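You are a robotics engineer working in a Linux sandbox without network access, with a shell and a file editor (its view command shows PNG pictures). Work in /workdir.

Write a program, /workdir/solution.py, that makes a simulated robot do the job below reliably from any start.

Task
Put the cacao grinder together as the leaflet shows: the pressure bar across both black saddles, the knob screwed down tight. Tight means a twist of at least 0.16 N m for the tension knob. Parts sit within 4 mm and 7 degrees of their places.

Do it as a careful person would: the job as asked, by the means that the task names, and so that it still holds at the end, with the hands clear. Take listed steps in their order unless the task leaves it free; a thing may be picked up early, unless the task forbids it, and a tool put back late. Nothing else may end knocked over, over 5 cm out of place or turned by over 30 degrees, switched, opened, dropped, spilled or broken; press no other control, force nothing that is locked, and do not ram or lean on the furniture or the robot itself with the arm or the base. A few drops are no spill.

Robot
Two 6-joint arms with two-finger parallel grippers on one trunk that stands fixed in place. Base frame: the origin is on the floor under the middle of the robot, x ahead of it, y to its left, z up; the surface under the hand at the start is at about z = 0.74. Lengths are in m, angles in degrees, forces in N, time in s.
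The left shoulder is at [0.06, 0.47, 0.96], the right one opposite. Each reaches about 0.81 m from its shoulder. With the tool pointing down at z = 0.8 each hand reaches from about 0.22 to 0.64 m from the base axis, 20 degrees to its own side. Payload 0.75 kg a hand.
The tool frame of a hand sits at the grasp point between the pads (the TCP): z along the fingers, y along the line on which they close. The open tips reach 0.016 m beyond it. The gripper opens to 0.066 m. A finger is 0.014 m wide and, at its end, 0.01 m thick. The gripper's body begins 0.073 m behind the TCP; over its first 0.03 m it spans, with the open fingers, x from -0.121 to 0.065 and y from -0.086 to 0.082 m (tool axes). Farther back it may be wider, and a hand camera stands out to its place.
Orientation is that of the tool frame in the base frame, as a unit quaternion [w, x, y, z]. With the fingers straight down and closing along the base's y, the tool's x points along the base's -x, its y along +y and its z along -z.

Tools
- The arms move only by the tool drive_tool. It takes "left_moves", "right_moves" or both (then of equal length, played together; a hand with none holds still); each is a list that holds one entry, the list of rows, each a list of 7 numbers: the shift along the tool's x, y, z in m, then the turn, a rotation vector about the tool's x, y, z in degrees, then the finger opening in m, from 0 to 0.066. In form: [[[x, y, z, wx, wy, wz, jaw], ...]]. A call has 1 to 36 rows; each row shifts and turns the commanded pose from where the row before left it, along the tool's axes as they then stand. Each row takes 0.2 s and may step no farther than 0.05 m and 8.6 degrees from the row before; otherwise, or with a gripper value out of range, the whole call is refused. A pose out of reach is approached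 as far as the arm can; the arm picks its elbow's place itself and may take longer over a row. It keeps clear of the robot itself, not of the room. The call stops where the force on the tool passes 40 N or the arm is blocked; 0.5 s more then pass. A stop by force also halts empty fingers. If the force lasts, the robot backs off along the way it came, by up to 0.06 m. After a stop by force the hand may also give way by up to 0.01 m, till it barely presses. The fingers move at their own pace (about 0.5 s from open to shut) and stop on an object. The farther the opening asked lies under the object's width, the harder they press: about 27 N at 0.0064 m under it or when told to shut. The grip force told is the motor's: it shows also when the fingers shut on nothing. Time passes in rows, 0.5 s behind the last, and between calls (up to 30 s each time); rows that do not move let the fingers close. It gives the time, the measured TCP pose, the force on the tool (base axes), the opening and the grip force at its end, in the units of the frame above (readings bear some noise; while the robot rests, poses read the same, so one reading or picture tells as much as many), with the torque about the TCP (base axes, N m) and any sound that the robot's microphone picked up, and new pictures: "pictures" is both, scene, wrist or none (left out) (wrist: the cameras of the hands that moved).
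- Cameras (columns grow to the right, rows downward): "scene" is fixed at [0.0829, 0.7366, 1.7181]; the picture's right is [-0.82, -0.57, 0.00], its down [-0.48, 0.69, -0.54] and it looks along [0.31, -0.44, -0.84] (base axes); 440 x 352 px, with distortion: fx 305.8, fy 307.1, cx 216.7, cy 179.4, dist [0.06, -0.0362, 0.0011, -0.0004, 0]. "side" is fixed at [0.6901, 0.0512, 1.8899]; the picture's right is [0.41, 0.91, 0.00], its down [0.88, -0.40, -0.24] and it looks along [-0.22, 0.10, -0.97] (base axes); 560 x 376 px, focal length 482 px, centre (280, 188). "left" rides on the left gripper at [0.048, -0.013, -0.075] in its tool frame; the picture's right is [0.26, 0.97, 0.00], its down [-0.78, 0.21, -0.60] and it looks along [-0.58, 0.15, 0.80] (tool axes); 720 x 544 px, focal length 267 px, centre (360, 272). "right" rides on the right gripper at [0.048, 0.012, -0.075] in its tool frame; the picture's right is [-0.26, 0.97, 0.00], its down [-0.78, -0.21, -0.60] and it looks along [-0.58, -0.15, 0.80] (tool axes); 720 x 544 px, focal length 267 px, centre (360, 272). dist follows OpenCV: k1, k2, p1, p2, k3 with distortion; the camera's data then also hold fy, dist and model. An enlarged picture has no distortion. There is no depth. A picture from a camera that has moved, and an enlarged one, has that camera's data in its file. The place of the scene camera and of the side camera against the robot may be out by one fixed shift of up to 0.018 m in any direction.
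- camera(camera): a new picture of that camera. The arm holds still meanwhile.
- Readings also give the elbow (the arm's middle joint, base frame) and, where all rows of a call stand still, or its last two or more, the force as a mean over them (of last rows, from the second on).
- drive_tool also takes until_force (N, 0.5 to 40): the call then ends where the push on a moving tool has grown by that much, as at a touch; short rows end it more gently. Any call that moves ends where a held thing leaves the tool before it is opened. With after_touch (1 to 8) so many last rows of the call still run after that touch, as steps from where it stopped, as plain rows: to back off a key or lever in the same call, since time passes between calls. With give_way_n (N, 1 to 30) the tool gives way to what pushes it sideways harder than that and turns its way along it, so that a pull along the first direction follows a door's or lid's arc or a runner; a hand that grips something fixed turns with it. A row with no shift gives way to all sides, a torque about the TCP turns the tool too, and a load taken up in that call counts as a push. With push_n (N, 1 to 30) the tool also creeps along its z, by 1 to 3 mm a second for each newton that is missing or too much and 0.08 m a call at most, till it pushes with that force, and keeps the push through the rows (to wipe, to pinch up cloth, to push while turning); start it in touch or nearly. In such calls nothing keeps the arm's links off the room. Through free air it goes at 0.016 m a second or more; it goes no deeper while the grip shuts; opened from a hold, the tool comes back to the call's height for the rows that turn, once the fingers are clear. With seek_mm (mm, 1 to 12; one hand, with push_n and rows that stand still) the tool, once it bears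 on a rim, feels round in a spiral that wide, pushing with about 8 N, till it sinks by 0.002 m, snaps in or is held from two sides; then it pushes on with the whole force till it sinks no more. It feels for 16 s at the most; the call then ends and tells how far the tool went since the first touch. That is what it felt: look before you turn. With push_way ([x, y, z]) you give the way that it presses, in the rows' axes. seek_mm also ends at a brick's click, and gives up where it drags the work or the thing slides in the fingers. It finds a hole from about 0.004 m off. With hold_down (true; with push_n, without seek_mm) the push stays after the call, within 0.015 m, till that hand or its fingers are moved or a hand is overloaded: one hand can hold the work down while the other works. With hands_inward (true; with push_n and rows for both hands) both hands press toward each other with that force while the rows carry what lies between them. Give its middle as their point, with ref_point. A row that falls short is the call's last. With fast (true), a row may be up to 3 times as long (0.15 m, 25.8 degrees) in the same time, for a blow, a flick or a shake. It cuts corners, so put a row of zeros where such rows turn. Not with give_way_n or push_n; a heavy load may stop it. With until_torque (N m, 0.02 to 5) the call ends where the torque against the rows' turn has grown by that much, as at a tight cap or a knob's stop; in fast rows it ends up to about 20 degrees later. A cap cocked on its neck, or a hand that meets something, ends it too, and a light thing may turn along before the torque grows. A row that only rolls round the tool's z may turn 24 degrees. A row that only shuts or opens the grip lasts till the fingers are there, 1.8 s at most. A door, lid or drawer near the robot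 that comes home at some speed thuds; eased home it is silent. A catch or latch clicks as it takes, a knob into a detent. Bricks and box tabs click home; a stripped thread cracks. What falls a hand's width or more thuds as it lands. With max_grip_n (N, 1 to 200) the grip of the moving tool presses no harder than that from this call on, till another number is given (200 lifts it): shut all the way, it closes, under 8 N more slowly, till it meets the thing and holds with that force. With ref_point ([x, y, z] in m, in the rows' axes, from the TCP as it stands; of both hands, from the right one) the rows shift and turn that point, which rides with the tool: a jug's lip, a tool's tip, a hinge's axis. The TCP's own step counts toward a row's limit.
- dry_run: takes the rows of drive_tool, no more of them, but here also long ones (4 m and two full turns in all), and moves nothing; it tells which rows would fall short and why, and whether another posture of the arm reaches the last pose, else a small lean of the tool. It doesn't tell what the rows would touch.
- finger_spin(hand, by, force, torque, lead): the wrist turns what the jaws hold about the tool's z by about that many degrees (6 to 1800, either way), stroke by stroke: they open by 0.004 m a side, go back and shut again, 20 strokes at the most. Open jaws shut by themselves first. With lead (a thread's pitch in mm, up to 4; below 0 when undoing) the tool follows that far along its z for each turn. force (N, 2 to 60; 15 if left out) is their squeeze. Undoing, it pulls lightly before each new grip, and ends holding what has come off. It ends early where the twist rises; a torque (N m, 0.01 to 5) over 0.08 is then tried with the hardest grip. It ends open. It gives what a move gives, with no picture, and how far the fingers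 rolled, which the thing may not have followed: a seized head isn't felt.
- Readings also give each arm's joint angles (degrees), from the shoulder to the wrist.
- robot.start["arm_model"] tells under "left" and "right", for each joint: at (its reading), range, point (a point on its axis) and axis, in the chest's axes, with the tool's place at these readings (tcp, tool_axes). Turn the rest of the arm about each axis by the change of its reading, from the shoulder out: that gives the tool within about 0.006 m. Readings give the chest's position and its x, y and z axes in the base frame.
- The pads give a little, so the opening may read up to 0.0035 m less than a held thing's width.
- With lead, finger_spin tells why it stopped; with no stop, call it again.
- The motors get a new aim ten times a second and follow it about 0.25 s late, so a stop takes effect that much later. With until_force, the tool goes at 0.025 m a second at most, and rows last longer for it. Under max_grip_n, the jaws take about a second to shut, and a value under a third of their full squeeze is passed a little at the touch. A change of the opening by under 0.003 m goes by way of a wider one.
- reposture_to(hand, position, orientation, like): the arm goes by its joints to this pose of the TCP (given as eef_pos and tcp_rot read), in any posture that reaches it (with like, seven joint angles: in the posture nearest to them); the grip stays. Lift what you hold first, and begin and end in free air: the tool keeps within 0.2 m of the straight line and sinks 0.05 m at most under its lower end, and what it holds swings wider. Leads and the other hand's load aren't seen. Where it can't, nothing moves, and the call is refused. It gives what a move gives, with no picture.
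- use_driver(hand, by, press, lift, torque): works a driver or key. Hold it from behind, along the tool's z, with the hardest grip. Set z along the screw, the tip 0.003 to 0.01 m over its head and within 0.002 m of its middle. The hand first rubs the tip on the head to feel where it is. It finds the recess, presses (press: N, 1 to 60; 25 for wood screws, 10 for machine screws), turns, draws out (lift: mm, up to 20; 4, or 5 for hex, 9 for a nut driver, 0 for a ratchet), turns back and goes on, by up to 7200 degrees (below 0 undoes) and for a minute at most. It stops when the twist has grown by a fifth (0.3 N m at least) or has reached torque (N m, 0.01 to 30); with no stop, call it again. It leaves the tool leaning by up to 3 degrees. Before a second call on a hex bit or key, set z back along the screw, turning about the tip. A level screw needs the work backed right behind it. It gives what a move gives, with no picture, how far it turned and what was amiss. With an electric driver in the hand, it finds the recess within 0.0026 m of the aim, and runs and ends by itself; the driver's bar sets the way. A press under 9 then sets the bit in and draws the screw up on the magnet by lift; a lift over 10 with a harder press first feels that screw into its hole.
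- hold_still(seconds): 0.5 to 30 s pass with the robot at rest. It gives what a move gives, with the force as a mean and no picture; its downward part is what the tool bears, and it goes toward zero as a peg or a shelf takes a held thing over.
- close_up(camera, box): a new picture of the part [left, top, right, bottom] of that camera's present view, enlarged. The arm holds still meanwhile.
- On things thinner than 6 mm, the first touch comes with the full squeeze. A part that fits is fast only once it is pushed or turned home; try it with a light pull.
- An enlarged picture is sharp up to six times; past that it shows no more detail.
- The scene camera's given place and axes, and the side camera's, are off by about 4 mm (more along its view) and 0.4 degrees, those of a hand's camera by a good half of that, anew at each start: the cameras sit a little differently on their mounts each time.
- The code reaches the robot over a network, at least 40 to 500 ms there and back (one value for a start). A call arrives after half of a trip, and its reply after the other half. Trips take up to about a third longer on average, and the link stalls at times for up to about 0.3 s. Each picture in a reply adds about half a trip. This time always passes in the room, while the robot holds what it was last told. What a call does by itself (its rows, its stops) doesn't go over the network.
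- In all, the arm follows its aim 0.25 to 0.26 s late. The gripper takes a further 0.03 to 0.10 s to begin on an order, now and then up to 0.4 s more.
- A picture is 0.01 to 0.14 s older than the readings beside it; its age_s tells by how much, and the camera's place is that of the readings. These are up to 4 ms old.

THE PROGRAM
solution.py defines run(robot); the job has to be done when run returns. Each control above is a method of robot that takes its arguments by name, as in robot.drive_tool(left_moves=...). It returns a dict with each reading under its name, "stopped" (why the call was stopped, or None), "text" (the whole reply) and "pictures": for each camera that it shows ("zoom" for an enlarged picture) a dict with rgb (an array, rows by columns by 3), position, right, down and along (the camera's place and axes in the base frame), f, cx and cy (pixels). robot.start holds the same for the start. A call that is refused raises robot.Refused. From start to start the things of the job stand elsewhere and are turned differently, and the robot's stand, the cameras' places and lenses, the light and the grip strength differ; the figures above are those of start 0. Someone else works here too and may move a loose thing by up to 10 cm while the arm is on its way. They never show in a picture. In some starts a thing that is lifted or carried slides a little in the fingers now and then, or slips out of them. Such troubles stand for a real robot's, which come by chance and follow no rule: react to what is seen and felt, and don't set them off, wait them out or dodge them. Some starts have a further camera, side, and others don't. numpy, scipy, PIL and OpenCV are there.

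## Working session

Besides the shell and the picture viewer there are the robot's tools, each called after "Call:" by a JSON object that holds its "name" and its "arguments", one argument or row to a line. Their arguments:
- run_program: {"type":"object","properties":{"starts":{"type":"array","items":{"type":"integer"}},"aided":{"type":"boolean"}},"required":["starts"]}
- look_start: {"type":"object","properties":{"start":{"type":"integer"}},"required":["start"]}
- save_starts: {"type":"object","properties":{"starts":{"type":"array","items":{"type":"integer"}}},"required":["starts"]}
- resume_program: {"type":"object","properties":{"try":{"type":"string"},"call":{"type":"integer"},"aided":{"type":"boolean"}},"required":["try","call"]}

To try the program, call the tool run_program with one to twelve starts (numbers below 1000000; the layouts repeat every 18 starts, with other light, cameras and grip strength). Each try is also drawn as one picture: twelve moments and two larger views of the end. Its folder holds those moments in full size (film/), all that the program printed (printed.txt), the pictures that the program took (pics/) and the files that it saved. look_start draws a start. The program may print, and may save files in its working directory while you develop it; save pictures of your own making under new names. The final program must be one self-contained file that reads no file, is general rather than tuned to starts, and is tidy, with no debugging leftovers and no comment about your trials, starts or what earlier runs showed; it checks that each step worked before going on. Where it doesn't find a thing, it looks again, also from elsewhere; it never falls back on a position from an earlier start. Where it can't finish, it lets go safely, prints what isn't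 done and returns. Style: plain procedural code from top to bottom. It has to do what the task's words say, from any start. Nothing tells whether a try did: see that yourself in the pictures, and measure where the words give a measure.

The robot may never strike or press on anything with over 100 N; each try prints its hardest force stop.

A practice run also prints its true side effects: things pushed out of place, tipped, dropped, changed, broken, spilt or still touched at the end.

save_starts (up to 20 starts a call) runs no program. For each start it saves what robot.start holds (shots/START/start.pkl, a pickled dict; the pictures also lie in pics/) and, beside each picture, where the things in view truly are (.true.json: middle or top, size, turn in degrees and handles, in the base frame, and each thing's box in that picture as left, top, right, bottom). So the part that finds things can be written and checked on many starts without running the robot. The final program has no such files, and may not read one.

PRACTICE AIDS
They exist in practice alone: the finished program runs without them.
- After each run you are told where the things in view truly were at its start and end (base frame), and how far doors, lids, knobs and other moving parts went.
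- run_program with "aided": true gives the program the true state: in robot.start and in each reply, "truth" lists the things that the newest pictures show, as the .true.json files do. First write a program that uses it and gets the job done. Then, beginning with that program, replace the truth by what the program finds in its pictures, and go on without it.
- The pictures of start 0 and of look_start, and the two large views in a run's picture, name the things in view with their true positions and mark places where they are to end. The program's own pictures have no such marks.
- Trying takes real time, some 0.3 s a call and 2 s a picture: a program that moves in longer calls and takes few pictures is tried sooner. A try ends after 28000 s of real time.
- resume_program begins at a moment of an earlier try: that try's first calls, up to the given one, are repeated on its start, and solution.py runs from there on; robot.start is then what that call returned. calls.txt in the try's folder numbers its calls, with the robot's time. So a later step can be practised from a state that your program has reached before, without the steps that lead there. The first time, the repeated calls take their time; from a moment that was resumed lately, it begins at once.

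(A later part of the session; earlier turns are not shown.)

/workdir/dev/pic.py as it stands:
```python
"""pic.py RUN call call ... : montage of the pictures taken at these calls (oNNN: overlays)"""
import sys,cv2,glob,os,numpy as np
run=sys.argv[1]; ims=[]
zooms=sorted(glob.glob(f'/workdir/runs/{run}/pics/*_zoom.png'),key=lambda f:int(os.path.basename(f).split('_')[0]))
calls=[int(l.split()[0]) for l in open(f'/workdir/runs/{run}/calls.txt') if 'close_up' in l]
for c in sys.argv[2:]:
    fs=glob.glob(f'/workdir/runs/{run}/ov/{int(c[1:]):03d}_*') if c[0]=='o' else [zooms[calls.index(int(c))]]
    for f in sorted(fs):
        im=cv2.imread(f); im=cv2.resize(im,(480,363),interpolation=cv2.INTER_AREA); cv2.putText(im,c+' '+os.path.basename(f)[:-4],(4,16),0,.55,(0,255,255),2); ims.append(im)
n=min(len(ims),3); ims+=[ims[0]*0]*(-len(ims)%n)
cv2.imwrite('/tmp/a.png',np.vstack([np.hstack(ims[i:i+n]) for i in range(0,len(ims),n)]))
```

View /tmp/a.png

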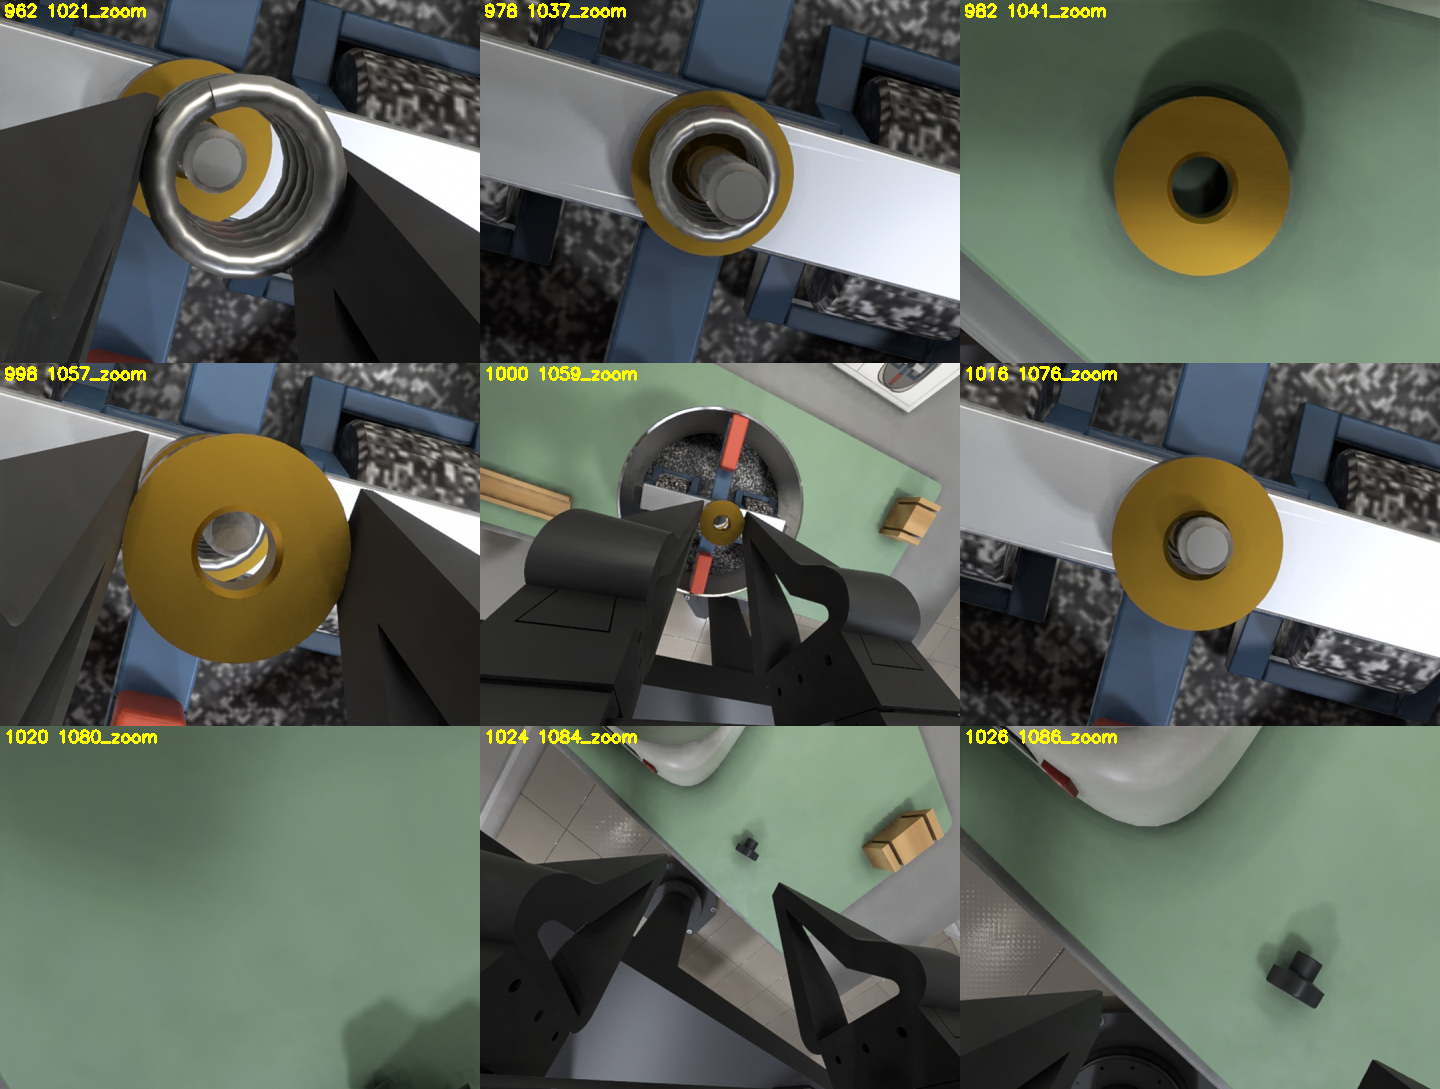

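```bash
cd /workdir; cat src/p2_parts.py; ls runs/049_start104/film; python - <<'EOF'
import cv2,glob,numpy as np
fs=sorted(glob.glob('/workdir/runs/049_start104/film/*'))
ims=[]
for f in fs[:12]:
    im=cv2.imread(f); h,w=im.shape[:2]
    c=im[int(h*.25):int(h*.75),int(w*.35):int(w*.85)]
    c=cv2.resize(c,(400,320),interpolation=cv2.INTER_CUBIC); cv2.putText(c,f.split('/')[-1],(4,16),0,.5,(0,255,255),1); ims.append(c)
cv2.imwrite('/tmp/a.png',np.vstack([np.hstack(ims[i:i+4]) for i in range(0,12,4)]))
EOF
```

```text
# ---------------------------------------------------------------- the parts and the hand
# In the grinder's frame x runs along the runners' axles, the front looks along -y and z = 0 is its foot.

def square(half, z0, z1):
    return block((-half, half), (-half, half), (z0, z1))


def base_shape():
    angle = np.radians(np.arange(0, 360, 9))
    outline = np.stack([np.cos(angle), np.sin(angle)], 1)
    outline /= norm(outline, 3.7, axis=1, keepdims=True)
    body = hull([(*point * half, z) for half, z in ((99.9, 4.7), (98.3, 45), (96.8, 60.2), (89, 67.5))
                 for point in outline], smooth=True)
    return model(body, rod(72, 67.5, 72), *SHAFT["solids"])


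def cradle_shape():
    solids = [pierced(block((-22.75, 22.75), (-12.9, 12.9), (40.6, 59), 0.35), square(7.46, 40.6, 59))]
    for s in (1, -1):
        solids.append(pierced(block((-7.9, 7.9), (s * 12.9, s * 86), (47, 58.9), 0.35),
                              block((-2.95, 2.95), (s * 43.86, s * 81.55), (47, 58.9))))
        for xs in ((s * 23.6, s * 32.45), (s * 68.9, s * 77.6)):
            sole = ((33.94, 0), (33.94, 8.75), (16.97, 15.8))
            prong = ((4.54, 15.8), (16.97, 15.8), (11.95, 41), (6.38, 41), (4.54, 37.8))
            solids.append(hull([(x, k * y, z) for x in xs for k in (1, -1) for y, z in sole], 0.35))
            solids += [hull([(x, k * y, z) for x in xs for y, z in prong], 0.35) for k in (1, -1)]
        solids += [block((s * 32.45, s * 68.9), (k * 28.4, k * 33.94), (0, 8.4), 0.35) for k in (1, -1)]
    return model(*solids)


def finger(side, opening, grown=0.0):
    """The two solids of a finger in the tool frame, the opening in mm."""
    layers = (((-1.6, 8.4), (0, 1.8), 16.4 + grown), ((-19.9, 18.4), (5.2, 25.4), -34.6), ((-26, 30), (6, 29), -47),
              ((-28, 30), (7, 29), -57), ((-23, 21), (8, 29), -73))
    return [hull([(x + i * grown, side * (opening / 2 + y + j * grown), z) for xs, ys, z in part
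                  for i, x in zip((-1, 1), xs) for j, y in zip((-1, 1), ys)]) for part in (layers[:2], layers[1:])]


SHAFT = model(rod(8.8, 72, 122.8), square(5.9, 122.8, 164.5), square(4.4, 164.5, 166.5), rod(3.85, 166.5, 206.3),
              rod(2.95, 206.3, 208))
SHAPES = {
    "base": base_shape(),
    "drum": model(pierced(rod(95, 0, 71.6), rod(93.3, 0, 71.6)), pierced(rod(93.3, 0, 13.2), rod(9.3, 0, 13.2)),
                  pierced(rod(15.75, 13.2, 48.8), rod(9.3, 13.2, 48.8)), pierced(rod(15.15, 48.8, 50), rod(9.3, 48.8, 50))),
    "ring": model(pierced(rod(16, 0, 8), rod(9, 1, 7), rod(9.9, 0, 8))),
    "cradle": cradle_shape(),
    "runner": model(rod(26, -16.3, 16.3, 2), rod(4, -26.5, 26.5, 0.8)),
    "saddle": model(block((-26.6, 26.6), (-7.9, 7.9), (26.5, 38), 0.8),
                    *[block((s * 18.65, s * 26.65), (-4, 4), (0, 26.5), 0.6) for s in (1, -1)]),
    "scraper": model(block((-21, 21), (-6.8, 6.8), (62.1, 78), 1.2), block((-18.2, 18.2), (-2, 2), (0, 62.1), 0.5)),
    "bar": model(pierced(hull([(x, k * y, z) for x in (-68, 68) for k in (1, -1)
                               for y, z in ((10.25, 0), (11, 0.75), (11, 9.25), (10.25, 10))]),
                         square(6.3, 1.3, 8.7), square(7.6, 0, 10))),
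    "seat": model(pierced(rod(13, 0, 8), rod(4.4, 0.8, 7.2), rod(5.2, 0, 8))),
    "spring": model(pierced(rod(9.2, 0, 20, 1), rod(6.8, 0, 20))),
    "knob": model(star(17.8, 1.75, 5, 12.5, 25, 1.7), rod(9.9, 0, 12.5)),
    "board": model(block((-420, 420), (-180, 180), (-14, 0), 1.5)),
    "holder": model(block((-25, 25), (-38.5, 38.5), (0, 40))),
    "rest": model(block((-70, 70), (-24, 24), (0, 9))),
}
HAND_BODY = [block((-30, 20), (-84, 82), (-103, -74)), block((40, 64), (-24, 24), (-92, -68)),
             block((-41, -30), (-30, 30), (-103, -85)), block((-119, -78), (-23, 23), (-130, -95)),
             block((-78, -30), (-18, 18), (-125, -103)), block((-42, 28), (-30, 30), (-230, -103))]
00_0s.png
01_49s.png
02_117s.png
03_233s.png
04_379s.png
05_589s.png
06_900s.png
07_1113s.png
08_1370s.png
09_1686s.png
10_2212s.png
11_2664s.png
```

View /tmp/a.png

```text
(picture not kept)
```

```bash
cd /workdir; cat src/p6_find.py
```

```text
# ---------------------------------------------------------------- finding the things

CELL = 3 * MM
GRID = np.stack(np.meshgrid(np.arange(0.2, 0.85, CELL), np.arange(-0.5, 0.95, CELL), indexing="ij"), -1)
TONES = np.float32([[1 / 3, -0.5, 1], [1 / 3, 1, 0], [1 / 3, -0.5, -1]])
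# The ways in which each kind of thing can lie: its tilt (a rotation vector), and after how many degrees about
# the vertical it looks the same again.
RESTS = {
    "ring": [((0, 0, 0), 1), ((40, 0, 0), 360)],
    "seat": [((0, 0, 0), 1), ((40, 0, 0), 360)],
    "spring": [((0, 0, 0), 1), ((90, 0, 0), 180)],
    "knob": [((0, 0, 0), 72), ((180, 0, 0), 72), ((60, 0, 0), 360)],
    "runner": [((0, 90, 0), 180), ((25, 0, 0), 360)],
    "saddle": [((0, 0, 0), 180), ((180, 0, 0), 180), ((90, 0, 0), 360), ((0, 18, 0), 360), ((0, 90, 0), 360)],
    "scraper": [((85, 0, 0), 360), ((0, 0, 0), 180), ((180, 0, 0), 180), ((0, 88, 0), 360), ((97, 0, 0), 360)],
    "bar": [((0, 0, 0), 180), ((90, 0, 0), 180)],
    "cradle": [((0, 0, 0), 180)], "drum": [((0, 0, 0), 1)], "base": [((0, 0, 0), 90)],
    "holder": [((0, 0, 0), 180)], "rest": [((0, 0, 0), 180)],
}


def make_thing(name, pose):
    return {"name": name, "shape": SHAPES[name], "pose": pose}


def named(things, *names):
    return [thing for thing in things if thing["name"] in names]


def all_but(things, *left_out):
    """The things that stand on the board or the table, apart from these."""
    return [thing for thing in things if not any(thing is other for other in left_out) and thing["name"] != "board"]


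def forget_pictures(views):
    """Frees the working copies of the pictures when they pile up."""
    if sum(bool(view["blurred"]) for view in views) > 8:
        for view in views:
            view["blurred"].clear()


def surface_at(board, points):
    local = carry(inv(board["pose"]), points)
    return np.where((np.abs(local[..., :2]) < board["shape"]["corners"].max(0)[:2]).all(-1), BOARD_TOP, TABLE)


def resting(shape, R, spot, surface):
    """The pose in which the shape, turned by R, lies on the surface with its middle over the spot."""
    centre = R @ shape["middle"]
    return frame(R, (spot[0] - centre[0], spot[1] - centre[1], surface - (shape["corners"] @ R[2]).min()))


def upright(T, height):
    return frame(swing(T[:3, 2], UP) @ T[:3, :3], (*T[:2, 3], height))


def shows(view, points, things):
    """Which points lie in the picture with nothing known in front of them."""
    flat, eye = points.reshape(-1, 3), view["pose"][:3, 3]
    good = in_picture(view, project(view, flat)) & ((flat - eye) @ view["pose"][:3, 2] > 0.02)
    for shape, T in in_the_way(view["blockers"] + placed(things), eye, flat[good]):
        good[good] = first_hit(shape, T, eye, flat[good] - eye) > 1
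    return good.reshape(points.shape[:-1])


def tones(view, pixels):
    """Brightness, greenness and warmth at these pixels; the table has (0, 0, 0) and the board a greenness of 1."""
    return (sample(blurred(view, 0.8), pixels) @ TONES - view["arm"]["grey"]) / view["arm"]["vivid"]


def from_above(view, height, things=()):
    """The picture's tones laid out at this height, and where they are valid."""
    points = np.dstack([GRID, np.broadcast_to(height, GRID.shape[:2])])
    sight = view["pose"][:3, 3] - points
    valid = (unit(sight)[..., 2] > 0.5) & (norm(sight, axis=-1) < 0.6)
    valid[valid] = shows(view, points[valid], things)
    return tones(view, project(view, points)), cv2.erode(np.uint8(valid), np.ones((3, 3))) > 0


def soften(image, sigma):
    return cv2.GaussianBlur(np.float32(image), (0, 0), sigma / CELL)


def mean_from_above(views, height, things=()):
    """The views' average tones from above, and how many views went into it."""
    total, count = 0, 0
    for view in views:
        image, valid = from_above(view, height, things)
        total, count = total + image * valid[..., None], count + valid
    return total / np.maximum(count, 1)[..., None], count


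def balance_colours(arm, views):
    """Keeps how the two big surfaces, the grey table and the green board, look to this arm's camera."""
    arm["grey"], arm["vivid"] = 0, 1
    seen = np.vstack([image[valid & (GRID[..., 0] > 0.3)] for image, valid in (from_above(view, TABLE) for view in views)])
    green = seen[:, 1] > np.mean(np.percentile(seen[:, 1], [25, 92]))
    arm["grey"] = np.median(seen[~green], axis=0)
    arm["vivid"] = np.r_[1, [np.median(seen[green, 1]) - arm["grey"][1]] * 2]


def rough_spots(views):
    """Where the base, the drum and the cradle about are, told by their colours."""
    image, count = mean_from_above(views, BOARD_TOP + 0.05)
    light, green, warm = np.moveaxis(image, -1, 0)
    near = soften(green > 0.5, 0.08) > 0.15
    ways = np.radians(np.arange(0, 360, 15))
    around = [np.roll(soften(light, 0.006), (round(0.088 / CELL * np.cos(a)), round(0.088 / CELL * np.sin(a))), (0, 1))
              for a in ways]
    spots = {}
    for name, score in (("cradle", soften(-warm, 0.03)), ("base", np.percentile(around, 25, axis=0) - soften(light, 0.025)),
                        ("drum", soften(np.minimum(-light, 0.5) - 0.5 * np.abs(green), 0.04))):
        free = near & (GRID[..., 0] > 0.36) & (count > 0)
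        for spot in spots.values():
            free &= norm(GRID - spot, axis=-1) > 0.15
        spots[name] = GRID[free][score[free].argmax()]
    return spots


def find_board(views, things):
    image = mean_from_above(views, BOARD_TOP, things)[0]
    green = cv2.morphologyEx(np.uint8(image[..., 1] > 0.5), cv2.MORPH_OPEN, np.ones((4, 4)))
    for thing in things:
        green |= norm(GRID - thing["pose"][:2, 3], axis=-1) < 0.04
    _, labels, stats, _ = cv2.connectedComponentsWithStats(cv2.morphologyEx(green, cv2.MORPH_CLOSE, np.ones((15, 15))))
    (x, y), sides, angle = cv2.minAreaRect(np.float32(GRID[labels == 1 + stats[1:, 4].argmax()]))
    board = make_thing("board", frame(rot(z=angle + 90 * (sides[0] < sides[1])), (x, y, BOARD_TOP)))
    motion = fit(views, placed([board]), spread((20, 20, 0.01), (0.001, 0.001, 3)), 0.012, placed(things))[0]
    board["pose"] = motion @ board["pose"]
    return board


def map_big_things(arms, wide, sharp):
    """Finds the base, the drum, the cradle and the board, and calibrates the arms on them."""
    things = []
    for name, spot in rough_spots(wide).items():
        poses = [frame(rot(z=yaw), (*spot, BOARD_TOP)) for yaw in np.arange(0, RESTS[name][0][1], 10)]
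        views = clear_views(wide, np.r_[spot, BOARD_TOP + 0.05], 0.07, [], 4)
        things.append(make_thing(name, max(poses, key=lambda T: sum(
            score for view in views for score, _ in slide_search(view, [(SHAPES[name], T)], 0.07)))))
    for reach, views in ((0.07, wide), (0.03, wide), (0.008, wide), (0.006, sharp), (0.003, sharp)):
        if len(things) == 3 and views is sharp:
            things.append(find_board(wide, things))
        sightings = []
        for view in views:
            sightings += filter(None, (sighting(view, thing, things, reach) for thing in things))
            view["blurred"].clear()
        calibrate(arms, things, sightings)
        for view in wide + sharp:
            place_view(view)
    for thing in things:
        thing["pose"] = upright(thing["pose"], BOARD_TOP)
    return things, sightings


def stand_out(views, board, things):
    """How clearly each place on the table differs from the bare surface in all the views that show it."""
    height = surface_at(board, np.dstack([GRID, GRID[..., 0]]))
    total, count = 0.3 * np.log(0.1), 0.3
    for view in views:
        image, valid = from_above(view, height + 2 * MM, things + [board])
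        for surface in (height == TABLE, height == BOARD_TOP):
            usual = np.median(image[surface & valid], axis=0) if (surface & valid).sum() > 300 else None
            valid &= ~surface | (usual is not None)
            image[surface] -= 0 if usual is None else usual
        bare = valid * np.exp(-norm(image / [0.6, 0.4, 0.6], axis=-1) ** 2)
        image -= soften(image * bare[..., None], 0.025) / (soften(bare, 0.025)[..., None] + 0.02)
        fine = image[..., 0] - soften(image[..., 0], 0.004)
        odd = np.hypot(norm(image / [1.2, 1.2, 2.5], axis=-1), np.sqrt(soften(fine ** 2 * valid, 0.003)) / 0.3)
        total, count = total + valid * np.log(np.minimum(odd, 1) + 0.05), count + valid
    return np.exp(total / count), height


def clear_views(views, point, radius, things, count):
    """The sharpest views, from different places, in which the surroundings of the point are not hidden."""
    around = point + radius * np.array([(0, 0, 0), (1, 0, 0), (-1, 0, 0), (0, 1, 0), (0, -1, 0), (0, 0, 0.7)])
    worth = []
    for view in views:
        sight = view["pose"][:3, 3] - point
        sharpness = min(view["f"] / norm(sight), 5000) ** 0.5
        worth.append(shows(view, around, things).mean() ** 2 * sharpness * np.clip(unit(sight)[2] + 0.2, 0, 1))
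    chosen = []
    for i in np.argsort(worth)[::-1]:
        if worth[i] > 0.3 * max(worth) and all(gap(views[i]["pose"], other["pose"])[0] > 0.02 for other in chosen):
            chosen.append(views[i])
    return chosen[:count]


def look_of(thing, views, others):
    """The middle tones of what the views show where the thing should be, and how much its brightness changes in 1.2 mm."""
    found = [np.zeros((1, 4))]
    for view in views:
        outline, eye = project(view, carry(thing["pose"], thing["shape"]["corners"])), view["pose"][:3, 3]
        pixels = np.stack(np.meshgrid(*np.linspace(outline.min(0), outline.max(0), 24).T), -1).reshape(-1, 2)
        rays = pixel_rays(view, pixels)
        depth = first_hit(thing["shape"], thing["pose"], eye, rays)
        on = np.flatnonzero(depth < 9)
        on = on[shows(view, eye + rays[on] * depth[on, None], others)]
        steps = np.array([(0, 0), (1, 0), (0, 1), (-1, 0), (0, -1)]) * 1.2 * MM * view["f"] / norm(middle(thing) - eye)
        seen = tones(view, pixels + steps[:, None])[:, on]
        found.append(np.column_stack([seen[0], np.abs(seen[1:] - seen[0])[..., 0].mean(0)]))
    return np.median(np.vstack(found), axis=0)


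def stone_blackened(view, point):
    """The view with the speckled stone near the point painted black, which leaves only its outline."""
    zoom = min(1, 1.6 * norm(point - view["pose"][:3, 3]) / (view["f"] * MM))
    light = cv2.resize(blurred(view, 0.8).mean(2), None, fx=zoom, fy=zoom, interpolation=cv2.INTER_AREA)
    per_mm = zoom * view["f"] * MM / norm(point - view["pose"][:3, 3])
    gx, gy = cv2.Sobel(light, -1, 1, 0) * per_mm / 8, cv2.Sobel(light, -1, 0, 1) * per_mm / 8
    xx, xy, yy = (cv2.GaussianBlur(product, (0, 0), 1.3 * per_mm) for product in (gx * gx, gx * gy, gy * gy))
    speckled = np.uint8((xx + yy) / 2 - np.hypot((xx - yy) / 2, xy) > 0.04 ** 2)
    for way, size in ((cv2.MORPH_CLOSE, 3), (cv2.MORPH_OPEN, 8), (cv2.MORPH_ERODE, 2)):
        speckled = cv2.morphologyEx(speckled, way, cv2.getStructuringElement(cv2.MORPH_ELLIPSE, (int(size * per_mm) | 1,) * 2))
    speckled = cv2.resize(255 * speckled, view["rgb"].shape[1::-1]) > 127
    return {**view, "rgb": view["rgb"] * ~speckled[..., None], "blurred": {}}


def lying_prior():
    """What is known of a pose from its lying on the table, where it may lean on something."""
    return spread((10, 10, 4), (6, 6, 20))


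def laid_flat(shape, T, board):
    """The pose close to T in which the shape lies flat on the board or the table; None if there is none."""
    faces = ConvexHull(shape["corners"]).equations[:, :3] @ T[:3, :3].T
    R, centre = swing(faces[faces[:, 2].argmin()], -UP) @ T[:3, :3], carry(T, shape["middle"])
    flat = resting(shape, R, centre, surface_at(board, centre))
    return flat if abs(carry(flat, shape["middle"])[2] - centre[2]) < 6 * MM and gap(flat, T)[1] < 15 else None


def fit_lying(shape, T, views, board, blockers, reach):
    """The share of edges found and the pose in which a loose thing is seen; it lies flat unless it clearly doesn't."""
    motion, share = best_fit(views, [(shape, T)], lying_prior(), reach, blockers)
    results = [(share, share, motion @ T)]
    for flat in (laid_flat(shape, motion @ T, board), laid_flat(shape, T, board)):
        if flat is not None:
            motion, share = best_fit(views, [(shape, flat)], spread((8, 8, 1), (0.5, 0.5, 15)), reach, blockers)
            results.append((share + 0.07, share, motion @ flat))
    return max(results, key=lambda result: result[0])[1:]


def put_at(thing, T, board):
    """Sets the thing's pose, exactly on its surface unless one side of it clearly lies higher than the other."""
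    flat = laid_flat(thing["shape"], T, board)
    leans = flat is None or np.ptp(thing["shape"]["corners"] @ (flat - T)[2, :3]) > 8 * MM
    thing["pose"] = T if leans else flat


def best_guess(shape, guesses, witnesses, views, blockers):
    """Of poses that were scored in one view, the one that further views bear out best: its share and its fitted pose."""
    guesses = [(score + sum(found[0] for view in witnesses for found in slide_search(view, [(shape, T)], 4 * MM, blockers)), T)
               for score, T in sorted(guesses, key=lambda guess: -guess[0])[:16]]
    results = [(0.0, None)]
    for _, T in sorted(guesses, key=lambda guess: -guess[0])[:4]:
        motion, share, _ = fit(views, [(shape, T)], lying_prior(), 6 * MM, blockers, most=150)
        results.append((share, motion @ T))
    return max(results, key=lambda result: result[0])


def identify(name, spot, reach, views, board, others):
    """The pose in which a thing of this kind near the spot best fits the views, and its share of edges found."""
    shape, blockers, guesses = SHAPES[name], placed(others), []
    views = clear_views(views, spot + UP * 0.01, 0.6 * shape["reach"], others, 3)
    if not views:
        return 0.0, None
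    eye, plain = views[0]["pose"][:3, 3], [stone_blackened(view, spot) if name == "runner" else view for view in views]
    for tilt, period in RESTS[name]:
        for yaw in np.arange(0, period, 15 if shape["reach"] < 0.05 else 10):
            R = rot(z=yaw) @ rot(*tilt)
            T = resting(shape, R, spot, spot[2])
            for score, slide in slide_search(plain[0], [(shape, T)], reach, blockers, 2):
                sight = carry(slide @ T, shape["middle"]) - eye
                for surface in (BOARD_TOP, TABLE):
                    height = carry(T, shape["middle"])[2] + surface - spot[2]
                    at = eye + sight * (height - eye[2]) / sight[2]
                    if surface in surface_at(board, at + 0.012 * np.array([(1, 1, 0), (-1, -1, 0), (1, -1, 0), (-1, 1, 0)])):
                        guesses.append((score, resting(shape, R, at, surface)))
    share, T = best_guess(shape, guesses, plain[1:], views, blockers)
    return fit_lying(shape, T, views, board, blockers, 3 * MM) if share > 0.2 else (share, T)


# Lowest and highest brightness, greenness and warmth of each kind of loose thing, and how many there are.
LOOKS = {
    "scraper": ((-1.2, -3, 3.5), (0.5, -0.9, 10), 2), "seat": ((-1.2, 1.1, 3.5), (0.6, 3.5, 11), 2),
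    "bar": ((-0.1, -0.6, -1.4), (1.5, 0.5, 0.9), 1), "ring": ((0.1, -0.5, -1.2), (1.5, 0.6, 1), 1),
    "knob": ((-2, -0.5, -1.2), (-0.25, 0.4, 0.5), 1), "saddle": ((-2, -0.5, -1.2), (-0.2, 0.4, 0.5), 2),
    "runner": ((-1, -0.4, -0.7), (0.15, 0.35, 0.7), 2), "spring": ((-0.9, -0.3, -0.7), (0.3, 0.6, 0.7), 1),
}
WOOD = (-0.5, -0.4, 1.6), (0.6, 0.9, 5)
GRAINY = {"runner": 0.25, "spring": 0.15}  # stone and coils look grainy, and show fewer of their edges by this share


def find_fixtures(wide, views, things):
    """Adds the holder and the rest as obstacles. They are the two big patches of wood."""
    board, found = named(things, "board")[0], []
    image = mean_from_above(wide, BOARD_TOP + 0.015, all_but(things))[0]
    wooden = cv2.morphologyEx(np.uint8(((WOOD[0] < image) & (image < WOOD[1])).all(-1)), cv2.MORPH_OPEN, np.ones((5, 5)))
    _, labels, stats, _ = cv2.connectedComponentsWithStats(wooden)
    for label, name in itertools.product(1 + np.argsort(-stats[1:, 4])[:3], ("holder", "rest")):
        spot = np.r_[GRID[labels == label].mean(0), BOARD_TOP]
        if surface_at(board, spot) == BOARD_TOP:
            found.append((*identify(name, spot, 0.02, views, board, all_but(things)), name))
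    for share, T, name in sorted(found, key=lambda option: -option[0]):
        if share > 0.3 and not named(things, name) and not covered(T[:3, 3], all_but(things)):
            things.append(make_thing(name, upright(T, BOARD_TOP)))


def find_leaflet(odd, board):
    """The leaflet as an obstacle: the biggest patch behind the board, leaning away from the robot."""
    far = board["pose"][0, 3] + board["shape"]["corners"][:, 1].max()
    patch = np.uint8((odd > 0.15) & (GRID[..., 0] > far + 0.02))
    patch = cv2.morphologyEx(cv2.morphologyEx(patch, cv2.MORPH_CLOSE, np.ones((3, 3))), cv2.MORPH_OPEN, np.ones((13, 13)))
    count, labels, stats, _ = cv2.connectedComponentsWithStats(patch)
    if count < 2:
        return []
    outline = cv2.convexHull(np.float32(GRID[labels == 1 + stats[1:, 4].argmax()]))[:, 0]
    corners = [(x + lean, y, TABLE + height) for x, y in outline for lean, height in ((0, 0), (0.075, 0.27))]
    return [{"name": "leaflet", "shape": model(hull(np.array(corners) / MM)), "pose": np.eye(4)}]


def promising_spots(odd, height, board, things):
    """The middles of the patches that stand out, clearest first, apart from what is known."""
    odd = soften(cv2.morphologyEx(np.float32(odd), cv2.MORPH_OPEN, np.ones((3, 3))), 0.006)
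    front = board["pose"][0, 3] - board["shape"]["corners"][:, 1].max()
    peaks = (odd >= cv2.dilate(odd, np.ones((7, 7)))) & (odd > 0.16) & (GRID[..., 0] > front - 0.015)
    spots = np.column_stack([GRID[peaks], height[peaks]])[np.argsort(-odd[peaks])]
    return [spot for spot in spots if not covered(spot, things)]


def covered(spot, things, margin=4 * MM):
    return any(cv2.pointPolygonTest(cv2.convexHull(np.float32(carry(T, shape["corners"])[:, :2])),
                                    spot[:2].tolist(), True) > -margin for shape, T in placed(things))


def kinds_by_colour(spot, views, things):
    """The kinds whose colour shows around the spot."""
    patch = spot + 3 * MM * np.array([[(x, y, 1) for x in range(-3, 4) for y in range(-3, 4)]])
    seen = [tones(view, project(view, patch))[0] for view in clear_views(views, spot + UP * 0.005, 0.01, things, 3)]
    seen = np.vstack(seen) if seen else np.full((1, 3), np.inf)
    return [name for name, (low, high, _) in LOOKS.items()
            if ((seen + 0.15 > low) & (seen - 0.15 < high)).all(1).mean() > 0.08]


def has_its_colour(thing, views, others, margin=0.0):
    look, (low, high, _) = look_of(thing, views, others), LOOKS[thing["name"]]
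    grainy = look[3] > 0.06 - margin
    return (look[:3] + margin > low).all() and (look[:3] - margin < high).all() and (grainy or thing["name"] not in GRAINY)


def try_kind(name, spot, views, board, things, least=0.38):
    """The thing of this kind that lies at the spot, if one fits there in shape and colour; else None."""
    share, T = identify(name, spot, 0.006 + SHAPES[name]["reach"], views, board, things)
    thing = {**make_thing(name, T), "share": share}
    if share < min(enough(thing), least):
        return None
    put_at(thing, T, board)
    views = clear_views(views, middle(thing), 0.6 * thing["shape"]["reach"], things, 3)
    return thing if has_its_colour(thing, views, things) and covered(spot, [thing], 0.012) else None


def missing(things):
    return [name for name, (_, _, count) in LOOKS.items() if len(named(things, name)) < count]


def find_parts(wide, views, things):
    """Adds the missing parts that the views show to the list: sure finds at once, then the best of the rest."""
    board = named(things, "board")[0]

    def accept(thing):
        if thing["name"] in missing(things) and not any(overlap(thing, other) for other in all_but(things)):
            things.append(thing)

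    for kinds in (set(LOOKS) - {"spring"}, set(LOOKS)):
        odd, height = stand_out(wide, board, all_but(things))
        if not named(things, "leaflet"):
            things += find_leaflet(odd, board)
        doubtful = []
        for spot in promising_spots(odd, height, board, all_but(things))[:40]:
            others, wanted = all_but(things), kinds & set(missing(things))
            if wanted and not covered(spot, others):
                names = [name for name in kinds_by_colour(spot, views, others) if name in wanted]
                found = sorted(filter(None, (try_kind(name, spot, views, board, others) for name in names)), key=doubt)
                if found and doubt(found[0]) < 0.4:
                    accept(found[0])
                doubtful += found
                forget_pictures(views)
        for thing in sorted(doubtful, key=doubt):
            accept(thing)


def doubt(thing):
    """The share of a thing's edges that were not found, allowing for the kinds that show fewer."""
    return 1 - thing["share"] - GRAINY.get(thing["name"], 0)


def enough(thing):
    """The share of its edges that must be found for a thing to count as seen."""
    return {"runner": 0.25, "spring": 0.3, "bar": 0.34}.get(thing["name"], 0.42)


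def overlap(thing, other):
    """Whether the two take up the same room, by a good part of the smaller one."""
    small, big = sorted((thing, other), key=lambda one: one["shape"]["reach"])
    points = carry(inv(big["pose"]) @ small["pose"], (small["shape"]["corners"] + small["shape"]["middle"]) / 2)
    planes = ConvexHull(big["shape"]["corners"]).equations
    return ((points @ planes[:, :3].T + planes[:, 3]).max(1) < 0).mean() > 0.3


def face_front(base, views, things):
    """Turns the base's frame so that the side with the red button is its front."""
    patch = MM * np.array([(x, -101, z) for x in range(30, 62, 3) for z in range(20, 60, 3)])
    redness = []
    for T in (base["pose"] @ turn(z=yaw) for yaw in (0, 90, 180, 270)):
        points = carry(T, patch)
        seen = [tones(view, project(view, points)[None])[0, shows(view, points, things)] for view in views]
        redness.append((sum(((found[:, 2] > 2.5) & (found[:, 1] < -0.6)).sum() for found in seen), T))
    base["pose"] = max(redness, key=lambda pair: pair[0])[1]
```

```bash
cd /workdir; awk '$2>330 && $2<900 && $4!="hold_still"' runs/049_start104/calls.txt | awk '{printf "%s:%d:%s ", $1,$2,substr($4,1,2)}' | fold -w 200; echo
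```

```text
205:340:dr 206:341:dr 207:342:re 208:342:cl 210:345:dr 211:346:dr 212:348:dr 213:350:dr 214:351:dr 215:359:dr 216:361:dr 217:361:cl 219:364:dr 220:365:dr 221:366:dr 222:368:dr 223:370:dr 224:372:dr 22
5:373:dr 226:375:dr 227:376:dr 228:377:dr 229:378:dr 230:380:dr 231:381:dr 232:382:dr 233:383:dr 234:385:dr 235:386:dr 236:388:dr 237:389:dr 238:391:dr 239:392:dr 240:393:re 241:395:dr 242:395:cl 244:
403:dr 245:404:re 246:404:cl 248:405:cl 250:408:dr 251:409:dr 252:411:dr 253:412:dr 254:412:re 255:414:dr 256:416:dr 257:417:dr 258:418:dr 259:419:re 260:420:dr 261:421:dr 262:423:dr 263:424:dr 264:42
5:dr 265:426:dr 266:427:re 267:429:dr 268:431:dr 269:433:dr 270:441:dr 271:442:re 272:442:cl 274:443:cl 276:446:dr 277:448:dr 278:449:dr 279:450:dr 280:451:dr 281:452:dr 282:453:dr 283:454:dr 284:456:
dr 285:458:dr 286:459:dr 287:460:dr 288:461:dr 289:462:dr 290:464:dr 291:465:dr 292:467:dr 293:469:dr 294:471:dr 295:471:cl 297:482:dr 298:484:dr 299:485:re 300:485:cl 302:488:dr 303:489:dr 304:491:dr
 305:492:dr 306:493:dr 307:494:dr 308:495:dr 309:496:dr 310:497:dr 311:499:dr 312:500:dr 313:503:dr 314:507:dr 315:508:re 316:508:cl 318:510:cl 320:513:dr 321:514:dr 322:515:dr 323:516:dr 324:518:dr 3
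25:519:dr 326:521:dr 327:522:dr 328:523:dr 329:524:dr 330:525:dr 331:526:dr 332:527:dr 333:528:dr 334:530:dr 335:532:dr 336:533:dr 337:534:cl 339:538:dr 340:538:re 341:539:cl 343:540:cl 345:546:dr 346
:547:re 347:547:cl 349:549:cl 351:550:cl 353:559:dr 354:559:re 355:560:cl 357:563:dr 358:564:dr 359:565:dr 360:566:dr 361:568:dr 362:570:dr 363:572:dr 364:578:dr 365:579:re 366:579:cl 368:582:cl 370:5
83:cl 372:586:dr 373:587:dr 374:588:dr 375:590:dr 376:591:dr 377:592:dr 378:593:dr 379:594:dr 380:595:dr 381:596:dr 382:598:dr 383:599:dr 384:600:dr 385:601:dr 386:604:dr 387:606:dr 388:607:dr 389:607
:cl 391:614:dr 392:614:re 393:615:cl 395:618:dr 396:619:dr 397:620:dr 398:621:dr 399:622:dr 400:625:dr 401:626:dr 402:629:dr 403:638:dr 404:639:dr 405:640:re 406:640:cl 408:643:cl 410:644:cl 412:647:d
r 413:648:dr 414:650:dr 415:651:dr 416:652:dr 417:653:dr 418:654:dr 419:655:dr 420:657:dr 421:658:dr 422:660:dr 423:661:dr 424:662:dr 425:663:dr 426:666:dr 427:667:dr 428:667:cl 430:668:cl 432:670:cl 
434:678:dr 435:679:re 436:679:cl 438:681:cl 440:684:dr 441:685:dr 442:686:dr 443:688:dr 444:689:dr 445:690:dr 446:691:dr 447:692:dr 448:693:dr 449:694:dr 450:696:dr 451:697:dr 452:700:dr 453:706:dr 45
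4:707:re 455:707:cl 457:709:cl 459:712:dr 460:714:dr 461:715:dr 462:716:dr 463:718:dr 464:719:dr 465:720:dr 466:721:dr 467:723:dr 468:724:dr 469:726:dr 470:727:dr 471:727:cl 473:735:dr 474:736:re 475:
741:dr 476:742:re 477:742:cl 479:744:cl 481:747:dr 482:748:dr 483:749:dr 484:751:dr 485:752:dr 486:753:dr 487:755:dr 488:756:dr 489:758:dr 490:763:dr 491:764:re 492:764:cl 494:765:cl 496:769:dr 497:77
0:dr 498:771:dr 499:772:dr 500:775:dr 501:776:dr 502:776:cl 504:777:cl 506:779:cl 508:785:dr 509:786:re 510:790:dr 511:791:re 512:791:cl 514:794:dr 515:796:dr 516:797:dr 517:798:dr 518:799:dr 519:800:
dr 520:801:dr 521:802:dr 522:804:dr 523:805:dr 524:808:dr 525:815:dr 526:816:re 527:816:cl 529:818:cl 531:820:cl 533:823:dr 534:825:dr 535:826:dr 536:827:dr 537:828:dr 538:829:dr 539:831:dr 540:832:dr
 541:833:dr 542:834:dr 543:836:dr 544:838:dr 545:839:dr 546:839:cl 548:841:cl 550:842:cl 552:848:dr 553:848:re 554:854:dr 555:855:re 556:855:cl 558:857:cl 560:860:dr 561:861:re 562:861:cl 564:862:cl 5
66:864:cl 568:865:cl 570:875:dr 571:876:re 572:876:cl 574:879:dr 575:881:dr 576:888:dr 577:889:re 578:891:dr 579:892:dr 580:893:cl 582:894:cl 584:895:cl 586:899:dr 
```

```bash
cd /workdir; python dev/pic.py 049_start104 246 248 274 318 343 349 370 410 430 438 457 479
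```

```text
(no output)
```

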